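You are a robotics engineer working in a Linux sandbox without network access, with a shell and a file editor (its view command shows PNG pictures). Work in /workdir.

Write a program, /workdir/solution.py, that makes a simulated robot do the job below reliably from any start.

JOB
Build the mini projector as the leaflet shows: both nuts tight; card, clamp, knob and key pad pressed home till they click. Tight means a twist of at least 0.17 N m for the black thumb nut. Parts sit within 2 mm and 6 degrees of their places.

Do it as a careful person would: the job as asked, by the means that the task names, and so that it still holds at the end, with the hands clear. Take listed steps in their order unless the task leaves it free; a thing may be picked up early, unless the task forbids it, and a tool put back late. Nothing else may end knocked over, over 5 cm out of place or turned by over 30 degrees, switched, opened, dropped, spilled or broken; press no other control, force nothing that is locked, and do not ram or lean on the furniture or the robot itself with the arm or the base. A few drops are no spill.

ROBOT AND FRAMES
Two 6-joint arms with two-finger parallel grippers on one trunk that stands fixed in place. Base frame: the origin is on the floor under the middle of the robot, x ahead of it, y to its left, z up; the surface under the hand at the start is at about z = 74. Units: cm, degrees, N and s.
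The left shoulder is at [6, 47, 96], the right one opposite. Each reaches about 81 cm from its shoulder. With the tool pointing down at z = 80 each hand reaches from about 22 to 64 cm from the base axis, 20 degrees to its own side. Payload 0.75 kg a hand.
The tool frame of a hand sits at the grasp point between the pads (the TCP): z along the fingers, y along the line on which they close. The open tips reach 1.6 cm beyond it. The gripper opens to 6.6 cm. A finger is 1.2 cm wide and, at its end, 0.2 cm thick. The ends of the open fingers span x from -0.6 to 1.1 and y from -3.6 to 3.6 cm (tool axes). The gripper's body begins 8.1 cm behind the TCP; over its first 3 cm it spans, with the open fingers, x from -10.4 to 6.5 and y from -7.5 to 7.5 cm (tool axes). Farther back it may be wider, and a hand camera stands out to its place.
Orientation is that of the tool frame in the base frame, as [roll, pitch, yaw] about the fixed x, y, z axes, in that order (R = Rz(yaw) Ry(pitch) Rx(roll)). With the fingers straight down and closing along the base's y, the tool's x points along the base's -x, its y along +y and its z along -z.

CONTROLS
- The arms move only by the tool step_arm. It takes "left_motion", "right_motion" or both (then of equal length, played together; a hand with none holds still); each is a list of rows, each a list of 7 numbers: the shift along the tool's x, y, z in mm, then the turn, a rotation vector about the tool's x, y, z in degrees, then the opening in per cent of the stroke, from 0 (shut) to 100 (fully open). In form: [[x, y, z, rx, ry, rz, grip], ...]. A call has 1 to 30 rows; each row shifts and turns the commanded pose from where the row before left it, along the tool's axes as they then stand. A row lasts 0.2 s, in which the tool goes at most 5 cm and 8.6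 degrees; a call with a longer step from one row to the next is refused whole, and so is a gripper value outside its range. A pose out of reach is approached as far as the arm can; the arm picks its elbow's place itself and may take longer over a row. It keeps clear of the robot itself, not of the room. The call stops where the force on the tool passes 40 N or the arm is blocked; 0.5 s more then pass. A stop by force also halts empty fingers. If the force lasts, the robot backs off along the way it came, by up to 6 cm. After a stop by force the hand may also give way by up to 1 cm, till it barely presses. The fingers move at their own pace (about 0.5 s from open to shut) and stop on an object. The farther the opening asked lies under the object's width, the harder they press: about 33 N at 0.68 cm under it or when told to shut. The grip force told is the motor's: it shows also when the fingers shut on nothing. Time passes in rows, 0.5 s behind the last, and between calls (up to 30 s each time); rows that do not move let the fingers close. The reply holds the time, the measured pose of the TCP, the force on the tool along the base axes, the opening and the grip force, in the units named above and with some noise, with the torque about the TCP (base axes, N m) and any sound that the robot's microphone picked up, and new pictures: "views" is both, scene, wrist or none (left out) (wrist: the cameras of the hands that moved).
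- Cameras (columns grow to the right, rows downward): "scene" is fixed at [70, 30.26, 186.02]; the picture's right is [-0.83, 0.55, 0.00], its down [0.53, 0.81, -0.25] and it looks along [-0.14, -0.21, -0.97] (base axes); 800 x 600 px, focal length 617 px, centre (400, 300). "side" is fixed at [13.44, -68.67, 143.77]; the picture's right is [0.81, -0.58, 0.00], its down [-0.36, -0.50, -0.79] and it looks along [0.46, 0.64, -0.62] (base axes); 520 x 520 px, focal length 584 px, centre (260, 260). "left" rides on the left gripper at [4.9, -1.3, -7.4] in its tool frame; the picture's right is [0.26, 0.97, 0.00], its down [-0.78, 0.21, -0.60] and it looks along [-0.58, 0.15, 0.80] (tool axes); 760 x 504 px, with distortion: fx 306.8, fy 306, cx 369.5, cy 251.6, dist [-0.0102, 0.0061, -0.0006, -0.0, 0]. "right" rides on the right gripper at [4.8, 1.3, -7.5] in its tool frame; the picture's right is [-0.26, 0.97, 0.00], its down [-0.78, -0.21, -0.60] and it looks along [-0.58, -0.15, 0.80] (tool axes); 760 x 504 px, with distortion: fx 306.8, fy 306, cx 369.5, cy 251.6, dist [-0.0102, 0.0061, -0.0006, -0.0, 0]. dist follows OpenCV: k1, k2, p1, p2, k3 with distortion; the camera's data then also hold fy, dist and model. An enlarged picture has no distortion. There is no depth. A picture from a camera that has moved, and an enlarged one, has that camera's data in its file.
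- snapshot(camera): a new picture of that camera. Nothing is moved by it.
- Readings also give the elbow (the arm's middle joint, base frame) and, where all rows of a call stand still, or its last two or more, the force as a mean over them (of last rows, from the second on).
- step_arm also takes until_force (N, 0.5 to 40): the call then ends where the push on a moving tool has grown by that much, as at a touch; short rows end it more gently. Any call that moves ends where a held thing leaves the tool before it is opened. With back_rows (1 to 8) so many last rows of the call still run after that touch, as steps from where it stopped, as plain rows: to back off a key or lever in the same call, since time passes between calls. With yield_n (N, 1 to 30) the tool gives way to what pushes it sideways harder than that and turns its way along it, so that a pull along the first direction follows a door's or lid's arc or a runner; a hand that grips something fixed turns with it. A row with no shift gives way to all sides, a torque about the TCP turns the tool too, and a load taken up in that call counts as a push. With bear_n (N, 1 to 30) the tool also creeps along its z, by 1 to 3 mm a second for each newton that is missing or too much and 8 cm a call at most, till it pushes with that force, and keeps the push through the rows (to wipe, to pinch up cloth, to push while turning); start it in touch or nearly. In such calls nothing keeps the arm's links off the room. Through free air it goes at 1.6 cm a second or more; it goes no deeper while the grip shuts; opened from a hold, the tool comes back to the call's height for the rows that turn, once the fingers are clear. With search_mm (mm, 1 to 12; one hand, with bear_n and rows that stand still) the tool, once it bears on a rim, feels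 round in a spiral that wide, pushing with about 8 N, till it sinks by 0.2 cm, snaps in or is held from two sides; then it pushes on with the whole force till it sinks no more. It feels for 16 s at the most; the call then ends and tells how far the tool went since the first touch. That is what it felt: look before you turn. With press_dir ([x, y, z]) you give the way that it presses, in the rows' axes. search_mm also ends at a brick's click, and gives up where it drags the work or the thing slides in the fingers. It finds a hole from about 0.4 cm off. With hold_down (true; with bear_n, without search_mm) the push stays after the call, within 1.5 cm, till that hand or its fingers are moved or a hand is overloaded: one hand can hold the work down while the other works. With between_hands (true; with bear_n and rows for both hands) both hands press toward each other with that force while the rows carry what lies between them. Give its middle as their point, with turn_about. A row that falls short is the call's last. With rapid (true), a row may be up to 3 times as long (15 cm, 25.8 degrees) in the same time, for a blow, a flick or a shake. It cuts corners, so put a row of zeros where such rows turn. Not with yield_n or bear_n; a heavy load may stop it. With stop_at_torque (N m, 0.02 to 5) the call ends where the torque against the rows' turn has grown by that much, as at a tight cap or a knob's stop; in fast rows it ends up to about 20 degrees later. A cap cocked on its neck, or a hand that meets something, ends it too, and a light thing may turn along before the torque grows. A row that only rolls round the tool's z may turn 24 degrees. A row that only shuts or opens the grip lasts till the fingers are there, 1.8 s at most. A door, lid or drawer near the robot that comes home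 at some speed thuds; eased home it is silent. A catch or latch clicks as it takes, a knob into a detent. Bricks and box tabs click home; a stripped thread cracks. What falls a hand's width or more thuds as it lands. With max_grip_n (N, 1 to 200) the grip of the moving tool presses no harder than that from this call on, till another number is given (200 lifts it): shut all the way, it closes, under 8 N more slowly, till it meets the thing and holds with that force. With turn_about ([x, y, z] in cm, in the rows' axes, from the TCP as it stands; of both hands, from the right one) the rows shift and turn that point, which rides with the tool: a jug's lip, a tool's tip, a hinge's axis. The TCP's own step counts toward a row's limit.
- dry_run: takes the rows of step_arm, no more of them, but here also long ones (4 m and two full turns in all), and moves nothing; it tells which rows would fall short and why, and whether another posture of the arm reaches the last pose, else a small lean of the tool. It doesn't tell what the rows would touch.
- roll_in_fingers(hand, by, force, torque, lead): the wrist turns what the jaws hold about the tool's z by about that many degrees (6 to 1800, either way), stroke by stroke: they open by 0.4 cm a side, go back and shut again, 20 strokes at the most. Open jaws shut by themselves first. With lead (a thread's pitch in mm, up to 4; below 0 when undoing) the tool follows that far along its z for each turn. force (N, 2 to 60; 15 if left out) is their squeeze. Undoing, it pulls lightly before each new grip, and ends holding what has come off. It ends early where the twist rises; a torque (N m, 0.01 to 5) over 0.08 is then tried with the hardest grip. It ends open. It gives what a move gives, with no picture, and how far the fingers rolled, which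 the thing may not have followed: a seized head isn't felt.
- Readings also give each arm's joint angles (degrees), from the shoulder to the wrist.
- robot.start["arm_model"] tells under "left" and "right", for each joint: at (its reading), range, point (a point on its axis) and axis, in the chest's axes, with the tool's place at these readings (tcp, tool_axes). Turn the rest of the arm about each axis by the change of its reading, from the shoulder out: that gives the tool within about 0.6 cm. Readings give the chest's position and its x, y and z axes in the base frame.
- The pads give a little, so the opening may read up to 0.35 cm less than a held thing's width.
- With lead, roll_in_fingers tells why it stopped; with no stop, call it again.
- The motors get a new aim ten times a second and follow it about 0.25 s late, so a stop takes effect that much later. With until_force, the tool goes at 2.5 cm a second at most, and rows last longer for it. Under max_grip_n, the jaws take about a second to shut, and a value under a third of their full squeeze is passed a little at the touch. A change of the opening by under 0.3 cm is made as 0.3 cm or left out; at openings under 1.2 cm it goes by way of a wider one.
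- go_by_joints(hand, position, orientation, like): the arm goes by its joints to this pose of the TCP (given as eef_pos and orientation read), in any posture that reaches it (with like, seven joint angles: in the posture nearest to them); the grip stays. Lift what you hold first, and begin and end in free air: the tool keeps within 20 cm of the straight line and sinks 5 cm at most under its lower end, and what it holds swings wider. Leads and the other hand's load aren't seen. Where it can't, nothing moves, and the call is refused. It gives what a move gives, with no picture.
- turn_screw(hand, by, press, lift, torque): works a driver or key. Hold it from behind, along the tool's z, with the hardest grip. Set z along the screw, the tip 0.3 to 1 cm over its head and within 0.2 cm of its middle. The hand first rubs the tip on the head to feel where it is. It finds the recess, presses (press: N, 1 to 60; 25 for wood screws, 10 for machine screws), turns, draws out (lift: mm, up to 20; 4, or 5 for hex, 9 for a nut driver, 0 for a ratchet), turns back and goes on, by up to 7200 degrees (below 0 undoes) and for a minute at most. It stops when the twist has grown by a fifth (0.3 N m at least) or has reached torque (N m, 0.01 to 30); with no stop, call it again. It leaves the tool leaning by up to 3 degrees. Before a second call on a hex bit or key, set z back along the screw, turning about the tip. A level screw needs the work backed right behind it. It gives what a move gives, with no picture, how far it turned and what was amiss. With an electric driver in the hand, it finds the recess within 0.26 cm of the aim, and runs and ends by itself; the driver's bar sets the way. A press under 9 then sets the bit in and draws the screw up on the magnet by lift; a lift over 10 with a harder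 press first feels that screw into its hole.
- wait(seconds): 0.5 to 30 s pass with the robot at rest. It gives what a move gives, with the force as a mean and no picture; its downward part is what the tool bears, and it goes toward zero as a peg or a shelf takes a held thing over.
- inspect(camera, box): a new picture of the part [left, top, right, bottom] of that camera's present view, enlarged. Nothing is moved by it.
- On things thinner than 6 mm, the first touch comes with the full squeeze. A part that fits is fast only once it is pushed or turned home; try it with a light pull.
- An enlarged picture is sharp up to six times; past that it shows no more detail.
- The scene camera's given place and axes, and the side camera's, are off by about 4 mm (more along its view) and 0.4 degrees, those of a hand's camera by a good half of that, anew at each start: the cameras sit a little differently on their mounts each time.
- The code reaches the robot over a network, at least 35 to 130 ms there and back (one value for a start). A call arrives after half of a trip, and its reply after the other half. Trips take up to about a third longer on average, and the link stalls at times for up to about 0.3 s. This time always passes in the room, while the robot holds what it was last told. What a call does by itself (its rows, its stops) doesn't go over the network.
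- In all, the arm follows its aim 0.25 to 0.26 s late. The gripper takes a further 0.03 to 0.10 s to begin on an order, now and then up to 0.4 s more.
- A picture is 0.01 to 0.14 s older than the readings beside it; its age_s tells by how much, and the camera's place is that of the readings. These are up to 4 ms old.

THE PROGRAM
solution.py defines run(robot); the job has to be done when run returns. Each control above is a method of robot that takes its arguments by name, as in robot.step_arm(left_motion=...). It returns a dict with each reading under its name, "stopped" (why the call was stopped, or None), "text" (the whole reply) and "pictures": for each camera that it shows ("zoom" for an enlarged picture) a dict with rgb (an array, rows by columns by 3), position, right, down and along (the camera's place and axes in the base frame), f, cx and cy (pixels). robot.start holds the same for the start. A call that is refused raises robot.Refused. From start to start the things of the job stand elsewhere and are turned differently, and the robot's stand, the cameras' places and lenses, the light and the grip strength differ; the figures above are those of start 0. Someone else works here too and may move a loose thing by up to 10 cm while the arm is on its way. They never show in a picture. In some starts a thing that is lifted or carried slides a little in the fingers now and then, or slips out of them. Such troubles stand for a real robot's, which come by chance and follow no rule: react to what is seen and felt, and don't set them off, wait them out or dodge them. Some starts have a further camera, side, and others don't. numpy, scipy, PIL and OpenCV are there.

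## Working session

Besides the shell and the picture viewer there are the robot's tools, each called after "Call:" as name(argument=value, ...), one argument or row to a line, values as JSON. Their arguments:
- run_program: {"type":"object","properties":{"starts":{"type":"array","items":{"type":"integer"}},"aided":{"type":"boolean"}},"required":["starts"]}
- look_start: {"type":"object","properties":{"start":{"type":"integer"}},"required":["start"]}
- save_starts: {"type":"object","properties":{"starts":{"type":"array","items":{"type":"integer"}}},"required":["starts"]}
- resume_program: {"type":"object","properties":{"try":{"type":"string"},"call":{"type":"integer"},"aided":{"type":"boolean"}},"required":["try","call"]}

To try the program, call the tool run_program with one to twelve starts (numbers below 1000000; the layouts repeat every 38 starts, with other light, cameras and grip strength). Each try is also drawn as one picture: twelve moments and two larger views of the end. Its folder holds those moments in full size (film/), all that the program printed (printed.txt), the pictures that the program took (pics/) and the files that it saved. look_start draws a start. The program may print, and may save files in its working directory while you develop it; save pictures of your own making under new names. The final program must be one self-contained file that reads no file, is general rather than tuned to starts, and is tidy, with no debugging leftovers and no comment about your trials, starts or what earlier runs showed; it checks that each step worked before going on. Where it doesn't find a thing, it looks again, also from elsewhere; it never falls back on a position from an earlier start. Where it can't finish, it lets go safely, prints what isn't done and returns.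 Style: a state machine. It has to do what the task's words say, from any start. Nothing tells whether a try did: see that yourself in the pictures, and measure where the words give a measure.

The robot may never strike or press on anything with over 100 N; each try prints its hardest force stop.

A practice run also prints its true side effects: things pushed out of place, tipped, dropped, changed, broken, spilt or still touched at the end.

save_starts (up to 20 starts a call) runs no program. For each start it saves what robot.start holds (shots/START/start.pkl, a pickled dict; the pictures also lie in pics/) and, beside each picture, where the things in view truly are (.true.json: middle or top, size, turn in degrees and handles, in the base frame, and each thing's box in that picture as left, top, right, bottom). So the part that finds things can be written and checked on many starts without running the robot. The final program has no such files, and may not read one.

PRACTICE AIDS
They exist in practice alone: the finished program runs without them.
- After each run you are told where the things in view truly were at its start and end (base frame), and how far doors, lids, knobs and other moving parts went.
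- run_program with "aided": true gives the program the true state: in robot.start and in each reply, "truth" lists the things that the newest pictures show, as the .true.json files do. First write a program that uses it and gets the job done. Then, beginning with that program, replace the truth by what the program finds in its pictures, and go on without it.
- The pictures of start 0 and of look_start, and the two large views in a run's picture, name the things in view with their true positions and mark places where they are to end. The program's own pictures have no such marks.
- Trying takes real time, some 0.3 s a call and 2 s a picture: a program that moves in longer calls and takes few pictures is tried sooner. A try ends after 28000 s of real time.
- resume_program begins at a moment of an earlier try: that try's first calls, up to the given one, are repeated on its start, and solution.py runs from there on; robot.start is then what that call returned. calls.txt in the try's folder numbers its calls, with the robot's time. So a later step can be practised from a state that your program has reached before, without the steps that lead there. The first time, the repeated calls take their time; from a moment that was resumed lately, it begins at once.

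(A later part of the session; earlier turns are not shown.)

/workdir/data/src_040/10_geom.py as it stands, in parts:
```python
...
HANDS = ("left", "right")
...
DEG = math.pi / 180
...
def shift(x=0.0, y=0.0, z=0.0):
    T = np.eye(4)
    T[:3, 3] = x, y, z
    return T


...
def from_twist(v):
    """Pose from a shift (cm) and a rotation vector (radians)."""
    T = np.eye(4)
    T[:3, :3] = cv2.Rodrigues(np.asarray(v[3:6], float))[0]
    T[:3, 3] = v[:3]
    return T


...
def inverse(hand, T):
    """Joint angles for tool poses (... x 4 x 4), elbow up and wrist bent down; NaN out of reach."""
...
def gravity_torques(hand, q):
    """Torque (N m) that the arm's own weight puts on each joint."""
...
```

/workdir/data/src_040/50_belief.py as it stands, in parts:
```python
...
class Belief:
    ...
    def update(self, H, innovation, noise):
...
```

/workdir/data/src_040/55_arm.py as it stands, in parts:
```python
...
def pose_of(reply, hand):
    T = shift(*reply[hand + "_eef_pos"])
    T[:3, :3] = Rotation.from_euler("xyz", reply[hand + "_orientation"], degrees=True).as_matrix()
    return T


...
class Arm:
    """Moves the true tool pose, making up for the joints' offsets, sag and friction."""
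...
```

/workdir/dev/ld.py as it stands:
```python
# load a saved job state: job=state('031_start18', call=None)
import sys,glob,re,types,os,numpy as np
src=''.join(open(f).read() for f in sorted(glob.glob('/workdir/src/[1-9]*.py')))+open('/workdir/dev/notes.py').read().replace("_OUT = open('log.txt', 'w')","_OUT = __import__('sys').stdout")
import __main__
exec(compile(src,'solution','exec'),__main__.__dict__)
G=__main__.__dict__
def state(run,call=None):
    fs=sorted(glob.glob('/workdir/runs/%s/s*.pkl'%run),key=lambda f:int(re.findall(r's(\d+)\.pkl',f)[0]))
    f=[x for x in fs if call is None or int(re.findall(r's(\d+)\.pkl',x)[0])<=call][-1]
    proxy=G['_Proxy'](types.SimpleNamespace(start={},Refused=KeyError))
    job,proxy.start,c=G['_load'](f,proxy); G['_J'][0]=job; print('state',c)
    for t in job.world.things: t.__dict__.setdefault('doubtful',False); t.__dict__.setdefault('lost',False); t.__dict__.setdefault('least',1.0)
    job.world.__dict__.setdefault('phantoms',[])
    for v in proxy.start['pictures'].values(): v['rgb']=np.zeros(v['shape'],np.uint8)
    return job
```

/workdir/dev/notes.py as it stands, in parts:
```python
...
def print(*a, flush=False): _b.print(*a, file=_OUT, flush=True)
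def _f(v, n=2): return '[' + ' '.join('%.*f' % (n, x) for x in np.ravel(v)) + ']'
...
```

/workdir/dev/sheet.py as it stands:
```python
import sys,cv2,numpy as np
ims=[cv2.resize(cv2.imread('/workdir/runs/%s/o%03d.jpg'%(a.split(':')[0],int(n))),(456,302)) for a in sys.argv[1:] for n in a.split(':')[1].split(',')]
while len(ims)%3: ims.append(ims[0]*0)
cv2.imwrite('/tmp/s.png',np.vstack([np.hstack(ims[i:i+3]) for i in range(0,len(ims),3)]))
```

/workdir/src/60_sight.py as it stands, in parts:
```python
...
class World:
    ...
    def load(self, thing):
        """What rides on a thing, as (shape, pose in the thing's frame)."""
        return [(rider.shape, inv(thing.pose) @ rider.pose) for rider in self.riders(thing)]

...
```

```bash
cd /workdir/dev && export OMP_NUM_THREADS=1 OPENBLAS_NUM_THREADS=1 && awk '/SEATED blue/,/SEATED fan/' ../runs/042_start100/log.txt | grep -v servo | cut -c1-130 | head -70
```

```text
   SEATED blue plate [-0.6 0.9 0.0]
CHOOSE t=552 cpu=63 c344
   plan fan left w4.0 lean12->(34,11)12
APPROACH t=552 cpu=63 c344
   see #128 fan 0.48 d=[-1.7 2.5 -2.4] [-0.3 -0.0 -0.4] err [-2 -1 -2]
GRASP t=557 cpu=64 c347
   see #129 fan 0.41 d=[0.1 -0.0 -1.2] [-0.5 -0.7 -0.3] err [-2 -1 -1]
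   grip 3.89 of 4.00 f=26.9
LIFT t=564 cpu=64 c352
CARRY t=566 cpu=64 c353
   see #130 fan 0.40 d=[-1.2 0.6 2.2] [-1.6 -1.0 0.3] err [-4 1 2]
   see #131 chassis 0.59 d=[-0.5 0.2 0.3] [0.1 0.0 0.0] err [-4 0 1]
INSERT t=570 cpu=64 c355
   see #132 fan 0.32 d=[-1.0 0.3 2.0] [-0.4 2.0 -1.5] err [-5 0 3]
   see #133 chassis 0.63 d=[0.0 -0.4 0.3] [0.2 -0.1 -0.0] err [-4 -0 1]
   DOWN h 1.47 of 1.20 xy[-0.9 0.3] F[-2 1 15] RIM
   ROCK0 h 1.47 -> 1.47 xy[-0.6 0.0] F[0 1 9] 
   ROCK1 h 1.47 -> 1.46 xy[-0.6 -0.6] F[-0 1 12] 
   ROCK2 h 1.46 -> 1.42 xy[-0.1 -0.4] F[0 1 14] 
   see #134 fan 0.35 d=[-0.3 0.2 1.0] [-0.3 0.0 0.0] err [-6 0 5]
   see #135 fan 0.38 d=[-0.1 0.1 0.4] [-0.3 -0.1 0.2] err [-6 1 5]
   see #136 chassis 0.53 d=[0.1 -0.1 -0.1] [0.3 0.3 0.0] err [-4 0 1]
   DOWN h 1.51 of 1.20 xy[-0.7 0.0] F[-2 2 14] RIM
   ROCK0 h 1.51 -> 1.52 xy[-0.5 0.0] F[0 -0 8] 
   ROCK1 h 1.52 -> 1.50 xy[-0.4 -0.3] F[0 1 17] 
   ROCK2 h 1.50 -> 1.48 xy[-0.0 -0.1] F[-2 1 18] 
   see #137 fan 0.38 d=[-0.1 0.2 0.4] [0.3 0.2 -0.1] err [-6 1 5]
   see #138 fan 0.37 d=[-0.0 0.2 0.1] [0.3 0.2 -0.3] err [-6 1 5]
   see #139 chassis 0.55 d=[-0.2 0.6 -0.7] [0.4 0.2 -0.0] err [-4 1 0]
   DOWN h 1.55 of 1.20 xy[-0.5 -0.7] F[-4 5 14] RIM
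   ROCK0 h 1.55 -> 1.55 xy[-0.3 -0.1] F[-2 0 10] 
   ROCK1 h 1.55 -> 1.55 xy[-0.3 0.3] F[-2 1 14] 
   ROCK2 h 1.55 -> 1.51 xy[-0.1 0.6] F[0 -1 16] 
   see #140 fan 0.37 d=[0.0 0.1 0.0] [0.4 0.2 -0.0] err [-6 0 5]
   see #141 fan 0.39 d=[-0.0 0.1 0.1] [0.4 0.2 0.0] err [-6 1 5]
   see #142 chassis 0.56 d=[-0.0 -0.3 0.4] [-0.2 0.2 -0.1] err [-4 -0 2]
   DOWN h 1.52 of 1.20 xy[-1.9 -0.3] F[-3 4 13] RIM
   ROCK0 h 1.52 -> 1.51 xy[-1.7 -0.4] F[-1 2 8] 
   ROCK1 h 1.51 -> 1.51 xy[-1.5 -0.1] F[0 -0 12] 
   ROCK2 h 1.51 -> 1.53 xy[-0.7 0.4] F[1 -0 14] 
   see #143 fan 0.35 d=[0.0 0.1 0.0] [0.5 0.3 -0.2] err [-6 0 5]
insert: the fan does not enter its seat
RECOVER t=638 cpu=67 c391
CHOOSE t=641 cpu=67 c393
   plan fan left w4.0 lean13->(36,20)14 + left w4.0 lean1->(34,11)0
CARRY t=641 cpu=68 c393
   see #144 fan 0.40 d=[-0.3 0.0 -0.9] [-0.3 -0.1 -0.1] err [0 -2 4]
SET_DOWN t=648 cpu=68 c396
RELEASE t=653 cpu=68 c399
CHOOSE t=656 cpu=68 c401
   plan fan left w4.0 lean0->(34,11)0
APPROACH t=656 cpu=68 c401
   TRUTH c404 cooling fan [44.0 24.3 76.0] -> [35.7 20.3 76.0] tilt 0 yaw -118.0
   see #145 fan 0.31 d=[-4.2 1.0 -2.0] [-0.8 0.2 1.7] err [-3 -1 -2]
GRASP t=664 cpu=69 c405
   see #146 fan 0.38 d=[0.1 -0.7 -1.6] [-0.7 0.1 0.1] err [-3 -1 -2]
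   grip 3.89 of 4.00 f=32.7
LIFT t=671 cpu=69 c410
CARRY t=673 cpu=69 c411
   see #147 fan 0.40 d=[0.2 -0.4 -1.0] [-0.2 0.0 1.0] err [-4 -1 -1]
   see #148 chassis 0.55 d=[-0.2 0.3 0.4] [0.2 0.2 0.0] err [-4 0 2]
INSERT t=675 cpu=69 c413
   see #149 fan 0.43 d=[-0.2 -0.3 -0.3] [0.2 0.5 -1.2] err [-3 -0 -1]
   see #150 chassis 0.57 d=[-0.1 0.0 0.2] [-0.1 -0.1 0.1] err [-4 0 1]
   DOWN h 0.70 of 1.20 xy[0.2 0.7] F[-0 -0 0] 
   see #151 fan 0.31 d=[-0.1 -1.1 -0.5] [-2.0 0.6 -1.0] err [-3 -2 -2]
RELEASE t=682 cpu=70 c420
VERIFY t=686 cpu=70 c423
   TRUTH c424 cooling fan [35.7 20.3 76.0] -> [34.5 11.1 76.8] tilt 0 yaw -88.0
   see #152 chassis 0.54 d=[-0.1 -0.1 0.2] [-0.1 0.0 -0.1] err [-4 0 1]
```

```bash
cd /workdir/dev && export OMP_NUM_THREADS=1 OPENBLAS_NUM_THREADS=1 && python sheet.py 042_start100:128,129,130,132,135,143,146,147,149; grep -n "def fan" -A10 ../src/30_parts.py | cut -c1-200
```

```text
99:def fan():
100-    return [tile(0.6, 2.0, 4.0, 0.3, (52, 52, 52))]
101-
102-
103-def lens():
104-    black, glass = (62, 62, 64), (85, 80, 150)
105-    rings = ((1.465, (-1.81, 3.1), black, False), (1.79, (0.37, 0.81), (175, 140, 50), False), (1.775, (0.36, 0.82), black, False),
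106-             (1.76, (-3.1, -1.81), black, False), (1.2, (3.1, 3.11), glass, True), (1.25, (-3.11, -3.1), glass, True))
107-    return [disc(r, span, colour, sides=36, ghost=ghost).moved(shift(z=1.75) @ turn(0, -90)) for r, span, colour, ghost in rings]
108-
109-
```

View /tmp/s.png

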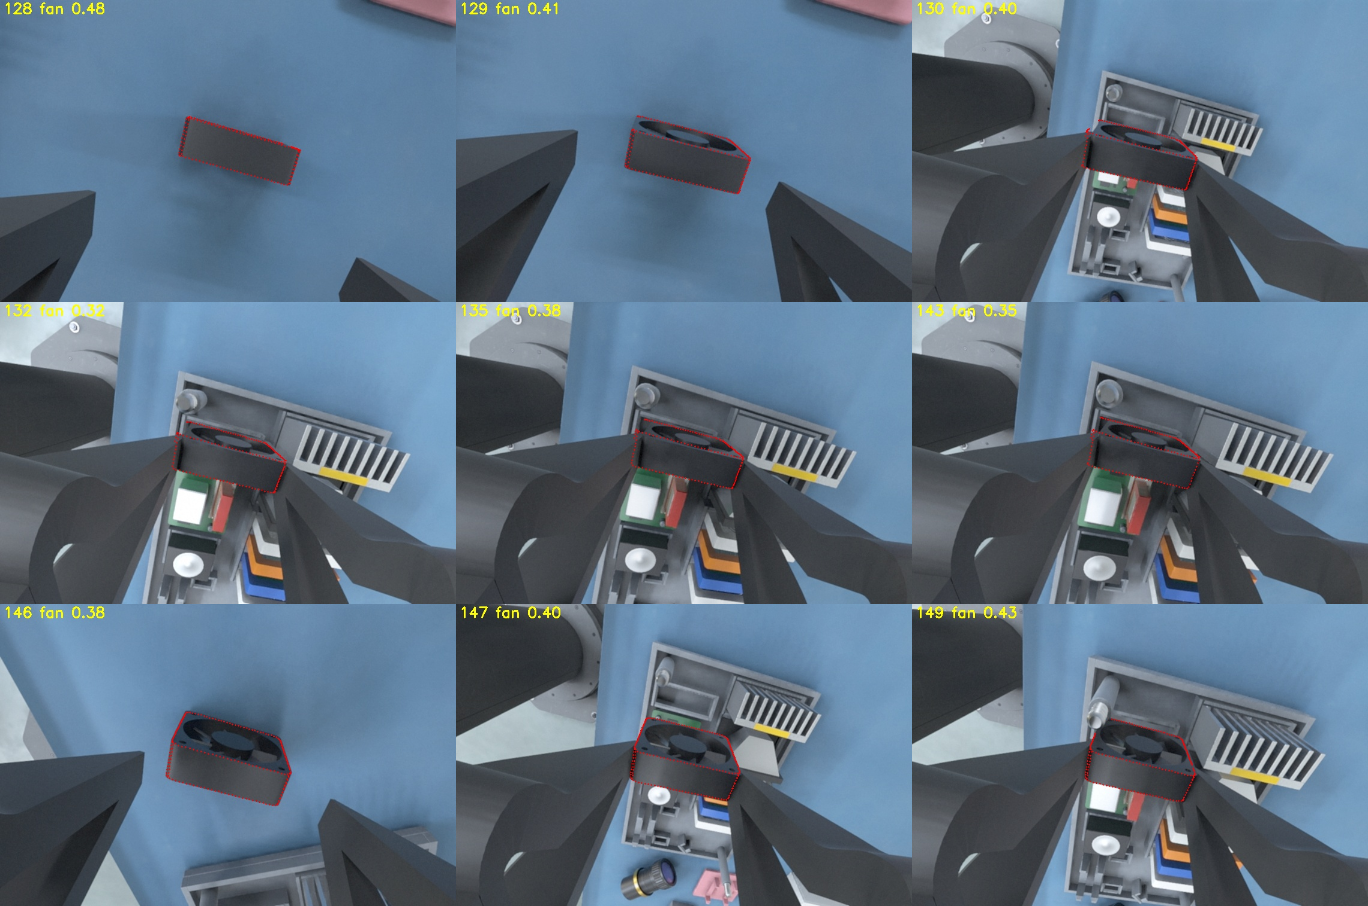

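```bash
cd /workdir/dev && export OMP_NUM_THREADS=1 OPENBLAS_NUM_THREADS=1 && for s in 93 94 92; do echo == $s; awk '/SEATED mirror/,/SEATED lens/' ../runs/042_start$s/log.txt | grep -v "servo\|^[A-Z_]* t=" | cut -c1-130 | head -42; done
```

```text
== 93
   SEATED mirror [-0.6 1.0 -0.0]
   plan lens right w3.0 lean0->(30,-13)0
   see #148 lens 0.56 d=[-1.9 0.1 -0.7] [0.7 -0.0 0.5] err [-1 1 -1]
   see #149 lens 0.56 d=[-0.2 0.2 -0.1] [0.3 -0.1 0.1] err [-1 1 -0]
   grip 2.85 of 3.00 f=32.2
   see #150 lens 0.53 d=[-0.4 0.7 0.3] [0.6 1.2 -2.1] err [-2 0 -0]
   see #151 chassis 0.57 d=[-0.3 0.2 -0.4] [0.0 -0.2 0.1] err [-3 1 1]
   see #152 lens 0.51 d=[0.0 -0.0 0.1] [0.2 -0.1 -0.2] err [-1 0 0]
   see #153 chassis 0.61 d=[0.0 -0.1 0.1] [0.1 -0.0 0.1] err [-3 1 1]
   DOWN h 0.58 of 0.80 xy[0.9 -0.2] F[-2 -2 5] RIM
   ROCK0 h 0.58 -> 0.17 xy[-0.5 0.5] F[1 -0 1] 
   see #154 lens 0.36 d=[0.8 -0.5 2.2] [-1.1 4.0 0.6] err [-1 0 -0]
   ROCK1 h 0.42 -> 0.08 xy[-1.6 1.3] F[1 -2 7] 
   TRUTH c443 projector lens [33.2 -27.1 75.8] -> [30.3 -13.4 77.8] tilt 7 yaw -72.0
   see #155 chassis 0.55 d=[-0.1 -0.2 -1.0] [-0.1 -0.1 -0.0] err [-3 1 0]
   VERIFY #156 lens snug 0.43 loose 0.54 [0.9 -1.7 2.7] [-2.4 6.9 2.1]
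   see #157 chassis 0.54 d=[-0.0 -0.1 -0.3] [-0.1 -0.2 0.1] err [-3 1 1]
   VERIFY #158 lens snug 0.38 loose 0.52 [0.8 -1.4 3.0] [-9.8 3.5 3.1]
verify: the lens does not sit in its place
   plan lens right w3.5 lean7->(30,-13)0
   see #159 chassis 0.54 d=[0.6 1.0 0.0] [-0.1 0.3 0.1] err [-3 2 1]
   see #160 lens 0.52 d=[-0.7 0.1 -0.4] [1.5 0.2 0.4] err [-2 1 -1]
   see #161 chassis 0.62 d=[0.3 0.2 0.1] [-0.0 0.2 0.0] err [-3 1 1]
   see #162 lens 0.50 d=[0.0 0.2 0.3] [-0.2 -0.2 -0.0] err [-2 1 -1]
   grip 3.43 of 3.52 f=27.4
   see #163 lens 0.44 d=[0.3 0.3 0.6] [0.7 -0.6 -0.2] err [-1 1 0]
   see #164 chassis 0.51 d=[0.1 -0.2 -0.1] [-0.1 0.1 -0.0] err [-3 1 1]
   see #165 lens 0.47 d=[-0.4 -0.1 -0.6] [0.1 0.9 0.2] err [-2 1 -1]
   see #166 chassis 0.63 d=[-0.1 -0.0 0.2] [0.1 0.0 0.0] err [-3 1 1]
   DOWN h 0.33 of 0.80 xy[0.4 0.3] F[1 1 1] 
   see #167 lens 0.51 d=[-0.2 -0.1 -0.5] [0.1 0.6 0.1] err [-2 1 -1]
   see #168 chassis 0.59 d=[-0.1 -0.2 -0.5] [-0.2 0.2 0.0] err [-3 1 1]
   VERIFY #169 lens snug 0.49 loose 0.54 [-0.3 -0.4 -2.6] [2.2 1.9 0.0]
   SEATED lens [0.9 0.1 0.2]
== 94
   SEATED mirror [-0.1 0.4 -0.0]
   plan lens left w3.0 lean40->(34,4)0
   see #129 lens 0.57 d=[-1.0 -1.5 -0.5] [0.3 -0.1 0.5] err [-4 3 -1]
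   see #130 lens 0.57 d=[0.2 0.3 -0.0] [0.2 0.1 0.2] err [-4 4 -0]
   grip 2.83 of 3.00 f=33.2
   see #131 lens 0.52 d=[0.3 -0.1 -0.3] [0.5 -0.1 0.6] err [-3 3 -1]
   see #132 chassis 0.61 d=[-0.2 0.1 -0.0] [0.0 -0.3 -0.1] err [-3 4 0]
   see #133 lens 0.50 d=[0.0 -0.2 -0.2] [-0.1 -0.2 -0.2] err [-3 2 -2]
   see #134 chassis 0.60 d=[0.1 0.0 -0.3] [-0.0 -0.2 -0.0] err [-3 4 -0]
   DOWN h 0.65 of 0.80 xy[1.1 -0.5] F[-2 3 4] RIM
   ROCK0 h 0.65 -> 0.46 xy[0.1 0.1] F[1 -0 6] 
   ROCK0 h 0.46 -> 0.34 xy[-0.2 0.5] F[0 0 9] 
   ROCK1 h 0.34 -> 0.20 xy[-0.7 0.5] F[2 1 9] 
   see #135 lens 0.50 d=[-0.3 0.1 6.0] [5.0 8.9 0.0] err [-3 2 -1]
insert: the lens has turned in the fingers
   plan lens left w3.0 lean0->(35,4)10
   see #136 lens 0.58 d=[-0.1 0.1 -0.2] [-1.1 1.8 0.2] err [-4 3 -0]
   see #137 chassis 0.52 d=[-0.2 0.0 0.3] [-0.0 0.2 -0.1] err [-3 4 0]
   see #138 lens 0.53 d=[0.1 0.1 0.0] [-0.4 -0.1 -0.1] err [-3 3 -0]
   see #139 chassis 0.52 d=[0.3 0.1 -0.1] [-0.1 -0.0 -0.0] err [-3 4 0]
   DOWN h 0.30 of 0.80 xy[0.3 0.1] F[0 -0 0] 
   see #140 lens 0.51 d=[0.1 -0.1 -0.1] [-0.0 -0.4 -0.1] err [-3 3 -1]
   TRUTH c363 projector lens [66.4 8.5 75.8] -> [34.9 3.4 77.4] tilt 45 yaw -122.0
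   see #141 chassis 0.58 d=[0.1 0.2 -0.1] [0.1 -0.2 0.1] err [-3 4 0]
   VERIFY #142 lens snug 0.54 loose 0.53 [0.6 0.3 -0.7] [4.4 -1.8 -0.1]
   SEATED lens [-0.6 0.3 0.2]
== 92
   SEATED mirror [0.1 -0.2 0.0]
   plan lens right w3.0 lean12->(33,-10)12
   see #141 lens 0.50 d=[-3.2 -1.0 -1.0] [-0.1 0.5 0.2] err [-3 4 -1]
   see #142 lens 0.49 d=[0.0 -0.3 0.0] [-0.1 0.1 -0.0] err [-3 4 -0]
   grip 2.84 of 3.00 f=32.6
   see #143 lens 0.43 d=[-1.5 -0.6 1.0] [0.1 0.2 0.5] err [-2 3 -0]
   see #144 chassis 0.63 d=[0.3 0.3 -0.2] [-0.0 0.4 -0.1] err [-2 3 1]
   see #145 lens 0.39 d=[0.2 -0.1 -0.0] [0.1 -0.5 -0.0] err [-2 3 1]
   see #146 chassis 0.55 d=[-0.5 0.0 -0.1] [0.1 -0.2 -0.1] err [-3 3 1]
   DOWN h 0.73 of 0.80 xy[1.7 0.4] F[-4 -5 7] RIM
   ROCK0 h 0.73 -> 0.72 xy[1.0 0.3] F[-2 -2 8] 
   ROCK1 h 0.72 -> 0.54 xy[-0.0 0.1] F[-1 1 8] 
   ROCK1 h 0.54 -> 0.08 xy[-0.9 0.7] F[0 2 6] 
   see #147 lens 0.31 d=[0.0 0.2 2.2] [-1.0 3.7 -0.2] err [-2 3 0]
   ROCK1 h 0.31 -> 0.03 xy[-1.5 0.3] F[0 1 9] 
   TRUTH c420 projector lens [46.6 1.4 75.8] -> [32.8 -9.3 77.4] tilt 0 yaw -75.0
   see #148 chassis 0.59 d=[0.2 0.0 -0.5] [-0.2 0.1 0.1] err [-2 3 0]
   VERIFY #149 lens snug 0.51 loose 0.48 [-1.3 -0.1 -2.6] [-0.7 0.0 0.4]
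   SEATED lens [0.9 0.1 0.2]
```

```bash
cd /workdir/dev && export OMP_NUM_THREADS=1 OPENBLAS_NUM_THREADS=1 && cat > st_in.py <<'E'
# insertion statistics: miss (goal - actual) in the chassis frame at first touch and once inside
import sys,glob,re,numpy as np,collections
R=collections.defaultdict(list)
for f in sorted(g for r in sys.argv[1].split(',') for g in glob.glob('/workdir/runs/%s_start*/log.txt'%r)):
    L=open(f).read().split('\n'); yaw=None
    ys=[float(re.findall(r'yaw (\S+)',l)[0]) for l in L if 'TRUTH' in l and 'finned lamp' in l]
    if not ys: continue
    yaw=np.radians(ys[-1]); Q=np.array([[np.cos(yaw),np.sin(yaw)],[-np.sin(yaw),np.cos(yaw)]])
    name=None; cur=None
    for l in L:
        m=re.match(r'   plan (.*?) (left|right) (w\S+) lean(\d+)->\S+\)(\d+)',l)
        if m: name=m[1]; info=(m[2],m[3],m[5])
        m=re.match(r'   DOWN h (\S+) of (\S+) xy\[(\S+) (\S+)\] F\[(.*?)\]',l)
        if m: cur=[f.split('/')[-2],info,float(m[1]),float(m[2]),Q@[float(m[3]),float(m[4])],None,None]; R[name].append(cur)
        m=re.match(r'   ROCK\d h (\S+) -> (\S+) xy\[(\S+) (\S+)\]',l)
        if m and cur[5] is None and float(m[2])<cur[3]-.35: cur[5]=Q@[float(m[3]),float(m[4])]; cur[6]=float(m[2])
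for n,v in R.items():
    if len(sys.argv)>2 and n!=sys.argv[2]: continue
    rim=[c for c in v if c[2]>c[3]-.28]; free=[c for c in v if c[2]<=c[3]-.28]
    ins=np.array([c[5] for c in rim if c[5] is not None]).reshape(-1,2)
    print('%-12s n%d rim %d | free miss %s sd %s | rim miss %s sd %s | inside after rock %s sd %s n%d'%(n,len(v),len(rim),*[x.round(1) for A in (np.array([c[4] for c in free]).reshape(-1,2),np.array([c[4] for c in rim]).reshape(-1,2),ins) for x in ((A.mean(0),A.std(0)) if len(A) else (np.zeros(1),)*2)],len(ins)))
    if len(sys.argv)>2:
        for c in v: print('  ',c[0],c[1],c[2],c[4].round(1),None if c[5] is None else c[5].round(1),c[6])
E
python st_in.py 040,042; python st_in.py 042,040 lens
```

```text
board        n25 rim 8 | free miss [ 0.  -0.2] sd [0.3 0.5] | rim miss [-0.3 -0.3] sd [0.9 1.4] | inside after rock [0.7 0.6] sd [1.  0.9] n7
speaker      n24 rim 5 | free miss [-0.  -0.2] sd [0.3 0.3] | rim miss [ 0.1 -0.5] sd [0.3 0.6] | inside after rock [0.6 0.2] sd [0.2 0.4] n5
card         n24 rim 19 | free miss [-0.3 -0.5] sd [0.4 0.6] | rim miss [-0.3 -0.1] sd [0.4 0.7] | inside after rock [0.  0.1] sd [0.3 0.5] n19
funnel       n24 rim 3 | free miss [-0.2  0.1] sd [0.4 0.3] | rim miss [-0.4 -0.4] sd [0.5 0.3] | inside after rock [0.2 0.2] sd [0.1 0.2] n3
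lamp         n24 rim 7 | free miss [-0.2  0.1] sd [0.4 0.3] | rim miss [-0.  -0.5] sd [1.1 0.5] | inside after rock [0.5 1.7] sd [0.6 0.3] n7
orange plate n24 rim 4 | free miss [-0.1  0.1] sd [0.3 0.4] | rim miss [-1.  -0.5] sd [0.3 0.3] | inside after rock [0.7 0.8] sd [0.3 0.4] n4
white plate  n49 rim 26 | free miss [0.2 0.1] sd [0.3 0.4] | rim miss [-0.3 -0.4] sd [0.9 0.7] | inside after rock [0.2 0.8] sd [1.8 0.5] n26
blue plate   n24 rim 10 | free miss [-0.3  0.2] sd [0.5 0.3] | rim miss [-0.3 -0.4] sd [0.7 0.8] | inside after rock [0.2 0.6] sd [1.  0.5] n10
fan          n28 rim 8 | free miss [-0.2  0.1] sd [0.7 0.5] | rim miss [-0.1 -0.6] sd [0.4 0.7] | inside after rock [0.1 1. ] sd [0.7 1.1] n4
mirror       n24 rim 9 | free miss [0.  0.1] sd [0.3 0.3] | rim miss [-0.6 -0.7] sd [0.5 0.6] | inside after rock [0.1 0.7] sd [0.5 0.6] n9
lens         n32 rim 7 | free miss [-0.1  0.4] sd [0.8 1. ] | rim miss [0.4 1. ] sd [0.6 0.9] | inside after rock [-0.3 -0.4] sd [0.7 0.9] n7
clamp        n30 rim 12 | free miss [ 0.  -0.1] sd [0.3 0.4] | rim miss [ 1.1 -4.5] sd [2.5 5.7] | inside after rock [-0.4  1.7] sd [0.8 1.6] n6
cover        n25 rim 13 | free miss [0.2 0. ] sd [0.5 0.5] | rim miss [ 0.9 -0.8] sd [0.8 1.5] | inside after rock [-1.6  0.2] sd [2. 1.] n12
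nut          n46 rim 18 | free miss [ 0.3 -0.3] sd [0.5 0.5] | rim miss [0.3 0.1] sd [1.1 0.9] | inside after rock [0.3 0.2] sd [0.6 0.7] n18
keypad       n24 rim 11 | free miss [ 0.1 -0.1] sd [0.6 0.5] | rim miss [ 0.3 -0.4] sd [0.6 0.6] | inside after rock [0.  0.4] sd [0. 0.] n1
knob         n23 rim 8 | free miss [ 0.2 -0.1] sd [0.5 0.6] | rim miss [0.2 0. ] sd [0.7 0.5] | inside after rock [0.  0.1] sd [0.7 0.4] n8
lens         n32 rim 7 | free miss [-0.1  0.4] sd [0.8 1. ] | rim miss [0.4 1. ] sd [0.6 0.9] | inside after rock [-0.3 -0.4] sd [0.7 0.9] n7
   040_start76 ('right', 'w3.0', '12') 0.58 [-1.9  0.5] None None
   040_start77 ('left', 'w3.5', '12') 0.77 [ 0.7 -0.2] None None
   040_start78 ('left', 'w3.0', '12') 0.81 [ 0.4 -0.8] None None
   040_start79 ('left', 'w3.5', '12') 0.78 [0.3 0.2] None None
   040_start80 ('right', 'w3.0', '0') 0.91 [0.  0.8] [-0.4 -1.1] -0.08
   040_start81 ('left', 'w3.0', '12') 0.9 [ 0.4 -0.5] [ 0.6 -0.7] -0.02
   040_start82 ('left', 'w3.0', '23') 0.63 [1.6 0.3] None None
   040_start83 ('right', 'w3.0', '0') 0.69 [-0.3  3.8] [-0.1  2.6] 0.62
   040_start83 ('right', 'w3.5', '12') 0.84 [-1.   0.5] [0.3 1.7] 0.19
   040_start83 ('right', 'w3.5', '22') 0.79 [-1.   1.6] [0.3 2.8] -0.26
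   040_start83 ('right', 'w3.0', '0') 0.71 [0.  1.6] [ 0.4 -0.5] 0.45
   040_start83 ('left', 'w3.5', '0') 0.96 [-0.8  0.3] [-0.4  2.6] 0.53
   040_start83 ('left', 'w3.5', '0') 0.78 [0.1 0.2] None None
   040_start84 ('right', 'w3.0', '0') 0.8 [0.1 0.2] None None
   040_start85 ('right', 'w3.0', '20') 0.81 [-0.7 -1.6] [-0.7 -0.8] 0.05
   040_start86 ('right', 'w3.0', '12') 0.91 [-1.   1.4] [0.1 1.7] 0.65
   040_start86 ('right', 'w3.0', '1') 1.24 [1.7 1. ] [-0.1 -2. ] 0.63
   040_start87 ('right', 'w3.0', '0') 0.84 [-0.1 -0.8] [0.4 0.1] 0.46
   042_start100 ('right', 'w3.0', '0') 0.38 [0.3 0.3] None None
   042_start89 ('right', 'w3.0', '0') 0.69 [0.5 1.7] [-0.7 -0.4] 0.04
   042_start90 ('right', 'w3.5', '12') 0.58 [-0.1  1.5] [1.2 1.2] 0.15
   042_start91 ('right', 'w3.0', '12') 0.27 [0.  0.7] None None
   042_start92 ('right', 'w3.0', '12') 0.73 [0.1 1.7] [-0.9 -0.7] 0.08
   042_start93 ('right', 'w3.0', '0') 0.58 [0.4 0.8] [-0.6 -0.4] 0.17
   042_start93 ('right', 'w3.5', '0') 0.33 [-0.2  0.5] None None
   042_start94 ('left', 'w3.0', '0') 0.65 [-0.2  1.2] [-0.3 -0.4] 0.34
   042_start94 ('left', 'w3.0', '10') 0.3 [-0.2  0.2] None None
   042_start95 ('left', 'w3.0', '12') 0.29 [1.2 0.4] [0.4 0.1] 0.01
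   042_start96 ('right', 'w3.0', '0') 0.67 [ 0. -1.] [-0.8  0.2] -0.02
   042_start97 ('right', 'w3.5', '0') 0.38 [0.2 0.4] None None
   042_start98 ('right', 'w3.5', '12') 0.41 [-1.2 -0.1] None None
   042_start99 ('right', 'w3.0', '0') 0.28 [-0.   0.9] None None
```

```bash
cd /workdir/dev && python - <<'E'
import glob,re,numpy as np,collections
R=collections.defaultdict(list)
for f in glob.glob('/workdir/runs/04[02]_start*/log.txt')+glob.glob('/workdir/runs/03[23]_start*/log.txt'):
    for l in open(f):
        m=re.match(r'   SEATED (.*?) \[(.*?)\]',l)
        if m and 'OFF' not in l: R[m[1]].append([float(x) for x in m[2].split()])
for n,v in R.items(): v=np.array(v); print('%-13s n%d'%(n,len(v)),v.mean(0).round(2),v.std(0).round(2))
E
grep -n "def chassis" -A32 ../src/30_parts.py | cut -c1-190
```

```text
board         n48 [-0.13 -0.16  0.18] [0.55 0.51 0.04]
speaker       n48 [-0.14 -0.26  0.  ] [0.51 0.41 0.  ]
funnel        n48 [-0.25 -0.23  0.  ] [0.45 0.54 0.  ]
lamp          n48 [ 0.07 -0.21 -0.04] [0.51 0.69 0.05]
orange plate  n48 [ 0.04 -0.14  0.  ] [0.48 0.58 0.  ]
white plate   n95 [-0.06 -0.23  0.  ] [0.46 0.53 0.  ]
blue plate    n47 [-0.04 -0.1   0.  ] [0.5 0.5 0. ]
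fan           n46 [ 0.01 -0.15  0.  ] [0.51 0.64 0.  ]
mirror        n47 [ 0.17 -0.09  0.  ] [0.46 0.62 0.  ]
lens          n45 [ 0.14 -0.05  0.2 ] [0.66 0.67 0.  ]
clamp         n43 [0.09 0.04 1.  ] [0.63 0.48 0.  ]
cover         n43 [ 0.12 -0.17 -0.5 ] [0.63 0.68 0.  ]
nut           n43 [-0.42 -0.04 -1.  ] [0.65 0.58 0.  ]
card          n1 [ 0.3 -1.6  1.1] [0. 0. 0.]
41:def chassis():
42-    solids = [box(9.1, 5.8, (0, FLOOR), (71, 71, 73))]
43-    for T in (np.eye(4), turn(2, 180)):
44-        solids += [box(9.5, (5.82, 6.2), (0, RIM), GREY).moved(T), box((9.12, 9.5), 5.82, (0, RIM), GREY).moved(T)]
45-    for x, y, half_x, half_y, top in ((-7.7, 2.4, 1.035, 2.535, 1.8), (-4.74, 2.4, 1.335, 2.535, 1.5),
46-                                      (3.7, -2.1, 0.335, 0.635, 1.7), (7.9, -2.1, 0.335, 0.635, 1.7),
47-                                      (1.3, -3.5, 1.135, 1.535, 1.5), (-6.6, -3.3, 0.635, 2.035, 2.0)):
48-        solids += pocket(shift(x, y), half_x, half_y, 0.275, (FLOOR, top), LEAD, GREY)
49-    solids += plate_guides(shift(-0.3, 2.4), (-2.1, -0.7, 0.7, 2.1), 2.535)
50-    solids += plate_guides(shift(5.8, 2.4) @ turn(2, 45), (0,), 2.835)
51-    for y in (-3.475, -4.715):
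52-        solids += saddle(shift(5.8, y), (FLOOR, 1.9, 3.4), GREY)
53-    for x, y in ((-4.8, -4.9), (-1.0, -2.6)):
54-        solids += [disc(0.45, (FLOOR, 1.3), GREY, x, y, 16), lathe([(0.2, 1.3), (0.2, 1.95), (0.11, 2.1)], GREY, x, y, 10)]
55-    solids += [disc(0.3, (FLOOR, 1.3), GREY, x, y, 14) for x, y in ((-4.8, -2.1), (-1.0, -4.9))]
56-    return solids + posts()
57-
58-
59-def lamp():
60-    metal = (165, 168, 175)
61-    solids = [box(1, 2.5, (0, 0.35), metal), box((0.52, 0.9), 2.49, (0.35, 4.4), metal),
62-              box((0.52, 0.9), 1.19, (4.4, 4.41), YELLOW), box((0.9, 0.95), 1.0, (1.33, 3.33), WHITE),
63-              box((0.9, 0.98), 0.6, (1.73, 2.93), YELLOW), box((-0.85, 0.52), 2.38, (0.35, 3.6), (55, 57, 62), True)]
64-    return solids + [box((-1, 0.52), 0.1, (0.35, 4.4), metal).moved(shift(0, 0.597 * i)) for i in range(-4, 5)]
65-
66-
67-def funnel():
68-    horn = [(x, s * y, 2.35 + t * z) for x, y, z in ((0.81, 2.22, 1.79), (-1.3, 0.91, 0.92)) for s in (1, -1) for t in (1, -1)]
69-    return [box(1.3, 2.5, (0, 0.27), DARK), box((0.81, 1.28), 2.48, (0.27, 4.4), DARK), Solid(horn, (190, 195, 200)),
70-            box((1.28, 1.29), 2.02, (0.63, 4.07), WHITE)]
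71-
72-
73-def board():
```

```bash
cd /workdir/dev && export OMP_NUM_THREADS=1 OPENBLAS_NUM_THREADS=1 && awk '/SEATED nut/{n++} n>=1' ../runs/042_start89/log.txt | grep -v "servo" | cut -c1-140 | head -62; echo ==90;  grep -B22 -A3 "nut is not tight" ../runs/042_start90/log.txt | cut -c1-170
```

```text
   SEATED nut [-0.5 0.4 -1.0]
CHOOSE t=1028 cpu=90 c626
   plan nut right w2.2 lean38->(56,0)38 + left w2.2 lean37->(40,32)37 + left w2.2 lean0->(32,8)0
APPROACH t=1028 cpu=92 c626
   see #194 nut 0.43 d=[-1.2 0.7 -1.3] [-0.2 0.1 1.0] err [16 -251 -61]
GRASP t=1041 cpu=92 c631
   see #195 nut 0.35 d=[-1.2 0.2 -2.9] [-0.0 -0.1 2.6] err [15 -251 -63]
   grip 2.05 of 2.20 f=32.2
LIFT t=1048 cpu=92 c636
CARRY t=1050 cpu=92 c637
   see #196 nut 0.42 d=[-0.5 0.8 -3.9] [-4.8 2.9 0.5] err [154 92 28]
SET_DOWN t=1054 cpu=92 c640
RELEASE t=1059 cpu=92 c643
CHOOSE t=1063 cpu=92 c645
   plan nut left w2.2 lean37->(40,32)37 + left w2.2 lean0->(32,8)0
APPROACH t=1073 cpu=94 c647
   see #197 nut 0.47 d=[0.7 -1.7 -1.6] [0.5 0.1 0.0] err [155 91 -62]
GRASP t=1082 cpu=94 c651
   see #198 nut 0.45 d=[0.6 -1.0 -1.8] [-0.0 0.2 -2.0] err [156 91 -62]
   grip 2.05 of 2.20 f=33.4
LIFT t=1090 cpu=94 c656
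CARRY t=1092 cpu=94 c657
   see #199 nut 0.41 d=[0.6 1.4 -4.8] [-2.0 0.2 0.3] err [-6 413 23]
SET_DOWN t=1102 cpu=94 c661
RELEASE t=1106 cpu=94 c664
CHOOSE t=1110 cpu=94 c666
   plan nut left w2.2 lean0->(32,8)0
APPROACH t=1110 cpu=94 c666
   see #200 nut 0.49 d=[-0.9 -1.2 -1.5] [0.2 0.2 -0.8] err [-6 410 -62]
GRASP t=1113 cpu=95 c669
   see #201 nut 0.54 d=[0.7 -0.5 -1.0] [0.3 0.1 1.0] err [-5 410 -61]
   grip 2.02 of 2.20 f=32.9
LIFT t=1119 cpu=95 c674
CARRY t=1122 cpu=95 c675
   see #202 nut 0.22 d=[-1.0 -0.4 -4.0] [-0.7 -12.5 -0.4] err [-82 173 46]
   see #203 projector 0.51 d=[0.2 -0.1 0.2] [-0.1 -0.4 0.3] 
CHOOSE t=1127 cpu=95 c677
   plan nut left w2.2 lean0->(36,16)9 + left w2.2 lean8->(32,8)0
CARRY t=1127 cpu=96 c677
   see #204 nut 0.30 d=[-1.2 -1.2 -0.6] [-3.6 3.1 -0.1] err [-45 250 29]
SET_DOWN t=1131 cpu=97 c680
RELEASE t=1136 cpu=97 c683
CHOOSE t=1139 cpu=97 c685
   plan nut left w2.2 lean0->(32,8)0
APPROACH t=1139 cpu=97 c685
   see #205 nut 0.46 d=[-0.0 0.6 -1.6] [0.2 -0.1 1.1] err [-45 253 -62]
GRASP t=1142 cpu=97 c688
   see #206 nut 0.49 d=[-0.0 -0.6 -1.6] [0.3 -0.1 -0.5] err [-45 253 -62]
   grip 2.02 of 2.20 f=33.0
LIFT t=1148 cpu=97 c693
CARRY t=1150 cpu=97 c694
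   see #207 nut 0.18 d=[-0.9 -0.8 -2.6] [3.8 -5.6 -0.5] err [-83 172 48]
carry: the nut does not show in the fingers
RECOVER t=1153 cpu=97 c696
CHOOSE t=1154 cpu=97 c697
   plan nut left w2.2 lean0->(32,8)0
CARRY t=1154 cpu=98 c697
   see #208 nut 0.18 d=[-0.7 -0.5 -2.2] [3.7 -5.4 -0.2] err [-82 170 49]
carry: the nut does not show in the fingers
RECOVER t=1155 cpu=98 c699
CHOOSE t=1156 cpu=98 c700
   plan nut left w2.2 lean0->(36,16)0
==90
SCREW t=1234 cpu=143 c708
   see #228 projector 0.56 d=[-1.1 -0.3 -0.6] [-0.2 -0.0 -0.4] 
   servo [1.0 -1.1 -0.5] [1.3 1.6 -0.2] [-0.9 -1.3 -1.6] [-0.2 1.1 -1.3] [0.1 0.9 -1.5] [-1.3 -0.6 -1.9]
   stroke 318.95 twist 0.06 z 82.44 q6 159 open 2.01 f 28.9 F[1 2 0] [-0.09 0.01 2.32] 
   see #229 projector 0.60 d=[0.5 0.5 1.4] [-0.6 -0.8 0.4] 
   servo [0.8 -2.2 -0.2] [0.9 0.0 2.8] [1.7 -0.1 -1.7] [1.6 -1.0 1.7] [1.6 0.8 -0.1] [1.9 -1.4 -3.2]
   stroke 638.56 twist 0.08 z 83.00 q6 160 open 2.09 f 29.2 F[1 0 -5] [-0.20 -0.09 2.89] 
   see #230 projector 0.56 d=[-1.0 0.9 -0.9] [0.1 0.2 -1.3] 
   servo [2.2 -0.9 1.8] [3.0 0.9 1.5] [2.8 0.5 1.2] [1.2 0.2 0.8] [1.1 -3.3 -1.9] [0.4 1.2 -2.3]
   stroke 958.39 twist 0.08 z 82.43 q6 160 open 2.05 f 29.0 F[-2 0 0] [0.35 0.15 2.33] 
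   see #231 projector 0.61 d=[0.5 0.0 1.3] [-0.5 -0.7 1.4] 
   servo [1.8 -1.7 0.8] [1.4 0.5 0.6] [1.7 -0.3 0.6] [1.4 -1.0 1.1] [4.0 2.7 0.7] [-0.0 -4.0 -3.8]
   stroke 1278.36 twist 0.02 z 82.64 q6 160 open 2.01 f 28.8 F[-0 -2 -0] [-0.44 0.23 2.55] 
   see #232 projector 0.56 d=[-2.6 0.3 -0.9] [0.2 0.3 -0.5] 
   servo [-0.7 -2.1 -4.4] [-0.8 -2.2 -2.6] [-0.1 0.9 -2.3] [-1.6 -0.4 -1.6] [1.1 2.8 4.6] [0.2 0.7 2.1]
   stroke 1597.41 twist 0.02 z 81.97 q6 159 open 2.09 f 29.0 F[-2 -1 0] [0.27 0.15 1.88] 
   see #233 projector 0.61 d=[0.3 -0.3 1.4] [-0.6 -0.7 1.0] 
   stroke 1916.87 twist 0.07 z 82.24 q6 159 open 2.05 f 29.3 F[1 1 1] [0.13 0.03 2.16] 
   see #234 projector 0.53 d=[0.5 1.4 1.7] [-0.7 -1.0 0.0] 
   TEXT c786 stopped in row 30 (right hand): the held thing left the tool; the commanded pose is now the measured one
   servo [0.7 -1.7 1.5] [1.4 -0.5 0.2] [1.6 -0.5 0.0] [2.1 0.5 -0.1] [2.6 0.3 -0.3] [2.6 -2.2 -0.2]
   stroke 2229.90 twist -0.02 z 82.37 q6 153 open 0.00 f 19.8 F[-1 1 -2] [-0.61 1.02 2.29] : the held thing left the tool; the comm
screw: the nut is not tight yet
RECOVER t=1358 cpu=144 c788
CHOOSE t=1360 cpu=144 c790
SURVEY t=1360 cpu=144 c790
```

```bash
cd /workdir/dev && export OMP_NUM_THREADS=1 OPENBLAS_NUM_THREADS=1 && cat > t_settle.py <<'E'
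# per joint: commanded change against read change, for the two-row settle calls
import sys,pickle,glob
from ld import *
import ld
globals().update(ld.G)
def calls(run):
    L=pickle.load(open('/workdir/runs/%s/log.pkl'%run,'rb')); aim={}; q={}
    for c,name,k,r in L:
        if name=='go_by_joints':
            h=k['hand']; T=shift(*k['position']); T[:3,:3]=Rotation.from_euler('xyz',k['orientation'],degrees=True).as_matrix(); aim[h]=T
        elif name=='step_arm':
            h='left' if 'left_motion' in k else 'right'; rows=np.array(k[h+'_motion']); A=aim.get(h)
            if A is not None:
                B=A
                for x in rows: B=B@from_twist(np.r_[x[:3]/10,x[3:6]*DEG])
                aim[h]=None if r['stopped'] else B
                q1=inverse(h,pose_of(r,h))
                if not r['stopped'] and h in q: yield c,h,rows,inverse(h,A),inverse(h,B),q[h],q1
        for h in HANDS: q[h]=inverse(h,pose_of(r,h))
if __name__=='__main__':
  for c,h,rows,a,b,q0,q1 in calls(sys.argv[1]):
    if int(sys.argv[2])<=c<=int(sys.argv[3]): print(c,h[0],len(rows),'dcmd',_f(b-a),'dq',_f(q1-q0),'lag',_f(b-q1-Arm.SAG*gravity_torques(h,q1)), 'q',_f(q1,0) if len(rows)>3 else '')
E
python t_settle.py 042_start90 730 765; python sheet.py 042_start89:202,207,208
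```

```text
730 r 2 dcmd [0.00 0.00 -0.28 0.33 0.00 0.00] dq [0.01 -0.03 -0.56 0.30 0.25 0.23] lag [0.14 -0.52 -0.79 0.02 0.25 0.23] q 
731 r 2 dcmd [0.00 0.00 0.00 0.00 0.00 0.00] dq [-0.13 -0.03 -0.30 -0.08 0.15 0.09] lag [0.26 -0.48 -0.49 0.10 0.11 0.13] q 
732 r 14 dcmd [0.00 0.00 0.00 0.00 0.00 320.00] dq [-0.08 -0.02 -0.38 -0.14 0.11 319.19] lag [0.34 -0.46 -0.11 0.29 -0.01 0.94] q [67 52 50 1 75 160]
733 r 2 dcmd [0.00 0.00 0.00 0.00 0.00 0.00] dq [0.15 0.04 -0.10 0.08 0.30 0.93] lag [0.19 -0.50 -0.00 0.21 -0.31 0.01] q 
734 r 14 dcmd [0.00 0.00 0.00 0.00 0.00 -320.54] dq [0.02 -0.07 -0.26 0.11 -0.28 -319.85] lag [0.17 -0.42 0.26 0.05 -0.02 -0.68] q [67 52 50 1 75 -159]
736 r 2 dcmd [0.12 2.41 -1.59 0.11 0.30 -0.22] dq [0.00 1.30 -1.10 0.11 0.32 -0.51] lag [0.29 0.71 -0.22 0.04 -0.05 -0.39] q 
737 r 2 dcmd [-0.00 -1.68 1.80 0.00 -0.37 -0.12] dq [0.04 -0.19 1.28 -0.02 -0.63 -0.46] lag [0.25 -0.79 0.29 0.07 0.21 -0.06] q 
738 r 2 dcmd [0.00 -0.13 0.00 0.00 0.43 0.00] dq [-0.02 -0.05 0.05 0.08 0.50 -0.02] lag [0.27 -0.87 0.24 -0.01 0.13 -0.03] q 
739 r 2 dcmd [0.00 -0.09 0.00 -0.34 -0.57 0.00] dq [0.01 0.01 -0.09 -0.04 -0.01 0.02] lag [0.26 -0.97 0.33 -0.31 -0.43 -0.05] q 
740 r 2 dcmd [0.00 -0.10 0.00 -0.07 -0.26 0.00] dq [0.06 -0.03 -0.03 -0.53 -0.18 -0.01] lag [0.20 -1.04 0.37 0.15 -0.51 -0.04] q 
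741 r 2 dcmd [-0.72 -0.08 0.03 0.59 -0.12 0.00] dq [-0.03 -0.30 0.08 0.40 -0.76 -0.06] lag [-0.49 -0.81 0.32 0.34 0.14 0.02] q 
742 r 2 dcmd [-0.20 0.00 0.00 0.03 0.80 0.91] dq [-0.36 -0.15 0.21 0.32 0.86 0.59] lag [-0.33 -0.67 0.11 0.04 0.07 0.34] q 
743 r 2 dcmd [0.00 0.00 0.00 0.00 0.00 0.00] dq [-0.00 -0.01 0.01 0.09 -0.03 0.07] lag [-0.32 -0.65 0.09 -0.05 0.11 0.27] q 
744 r 14 dcmd [0.00 0.00 0.00 0.00 0.00 320.00] dq [-0.07 0.02 0.05 0.06 0.36 319.53] lag [-0.26 -0.67 0.04 -0.06 -0.26 0.74] q [66 53 50 2 75 160]
745 r 2 dcmd [0.00 0.00 0.00 0.00 0.00 0.00] dq [0.03 -0.14 0.04 -0.21 0.01 0.49] lag [-0.29 -0.54 -0.00 0.15 -0.27 0.25] q 
746 r 14 dcmd [0.00 0.00 0.00 0.00 0.00 -320.32] dq [-0.04 0.00 -0.32 -0.05 0.10 -319.03] lag [-0.24 -0.54 0.31 0.14 -0.36 -1.03] q [66 53 50 2 75 -159]
748 r 2 dcmd [0.88 0.18 -0.01 -0.67 -0.22 -0.41] dq [0.50 0.05 -0.39 -0.63 0.08 -0.85] lag [0.14 -0.40 0.69 0.11 -0.66 -0.59] q 
749 r 2 dcmd [-0.00 -0.02 0.79 0.40 -0.71 -0.24] dq [-0.01 0.02 1.25 0.52 -1.43 -0.68] lag [0.16 -0.45 0.23 -0.01 0.06 -0.15] q 
750 r 2 dcmd [0.00 -0.04 0.00 -0.46 0.58 0.00] dq [0.03 0.09 -0.21 -0.44 0.70 0.07] lag [0.12 -0.57 0.44 -0.02 -0.07 -0.22] q 
751 r 2 dcmd [0.00 -0.11 0.12 0.38 -0.58 0.00] dq [0.01 -0.10 0.20 0.13 -0.36 -0.13] lag [0.11 -0.59 0.36 0.23 -0.29 -0.09] q 
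752 r 2 dcmd [0.00 -0.03 0.00 0.04 -0.00 0.90] dq [-0.04 -0.04 0.16 0.12 -0.39 0.22] lag [0.15 -0.58 0.20 0.15 0.10 0.60] q 
753 r 2 dcmd [0.00 -0.00 0.00 0.00 0.61 0.13] dq [0.03 -0.11 0.15 0.19 1.05 0.32] lag [0.12 -0.47 0.05 -0.04 -0.35 0.41] q 
754 r 2 dcmd [0.00 0.00 -1.08 -0.44 -0.83 -0.00] dq [0.01 0.09 -1.05 -0.33 -0.73 0.06] lag [0.11 -0.56 0.02 -0.14 -0.44 0.35] q 
755 r 2 dcmd [0.00 0.00 0.00 0.00 0.00 0.00] dq [-0.12 -0.02 0.02 -0.20 -0.25 0.02] lag [0.24 -0.54 0.01 0.06 -0.19 0.33] q 
756 r 14 dcmd [0.00 0.00 0.00 0.00 0.00 320.00] dq [0.39 -0.15 0.28 -0.05 -0.12 319.66] lag [-0.16 -0.39 -0.27 0.17 -0.07 0.67] q [67 53 51 1 74 160]
757 r 2 dcmd [0.00 0.00 0.00 0.00 0.00 0.00] dq [-0.02 0.03 -0.21 0.07 0.21 0.36] lag [-0.14 -0.42 -0.06 0.10 -0.28 0.30] q 
758 r 14 dcmd [0.00 0.00 0.00 0.00 0.00 -320.34] dq [-0.01 -0.04 -0.33 0.06 -0.46 -319.31] lag [-0.13 -0.37 0.27 -0.02 0.20 -0.73] q [67 53 50 1 73 -159]
760 r 2 dcmd [-0.37 0.02 0.30 0.54 1.05 -0.52] dq [-0.02 -0.03 0.64 0.39 1.10 -0.97] lag [-0.47 -0.33 -0.07 0.14 0.13 -0.28] q 
761 r 2 dcmd [-0.21 -0.00 0.34 0.02 -0.75 -0.03] dq [-0.25 0.01 -0.05 0.05 -0.41 0.02] lag [-0.43 -0.34 0.31 0.10 -0.21 -0.33] q 
762 r 2 dcmd [-0.01 -0.00 0.37 0.00 -0.13 -0.05] dq [-0.04 0.02 0.32 0.07 -0.47 -0.07] lag [-0.41 -0.36 0.36 0.04 0.13 -0.31] q 
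763 r 2 dcmd [0.00 -0.00 0.11 -0.32 0.55 0.00] dq [-0.01 -0.03 0.11 -0.14 0.72 -0.04] lag [-0.40 -0.33 0.36 -0.14 -0.04 -0.26] q 
764 r 2 dcmd [-0.00 -0.00 0.02 0.00 -0.62 -0.00] dq [-0.01 -0.04 0.21 -0.21 -0.73 0.02] lag [-0.39 -0.29 0.18 0.07 0.07 -0.29] q 
765 r 2 dcmd [0.00 1.61 0.00 0.44 0.56 0.00] dq [-0.01 0.64 -0.02 0.37 0.63 -0.08] lag [-0.38 0.67 0.19 0.14 -0.00 -0.21] q 
```

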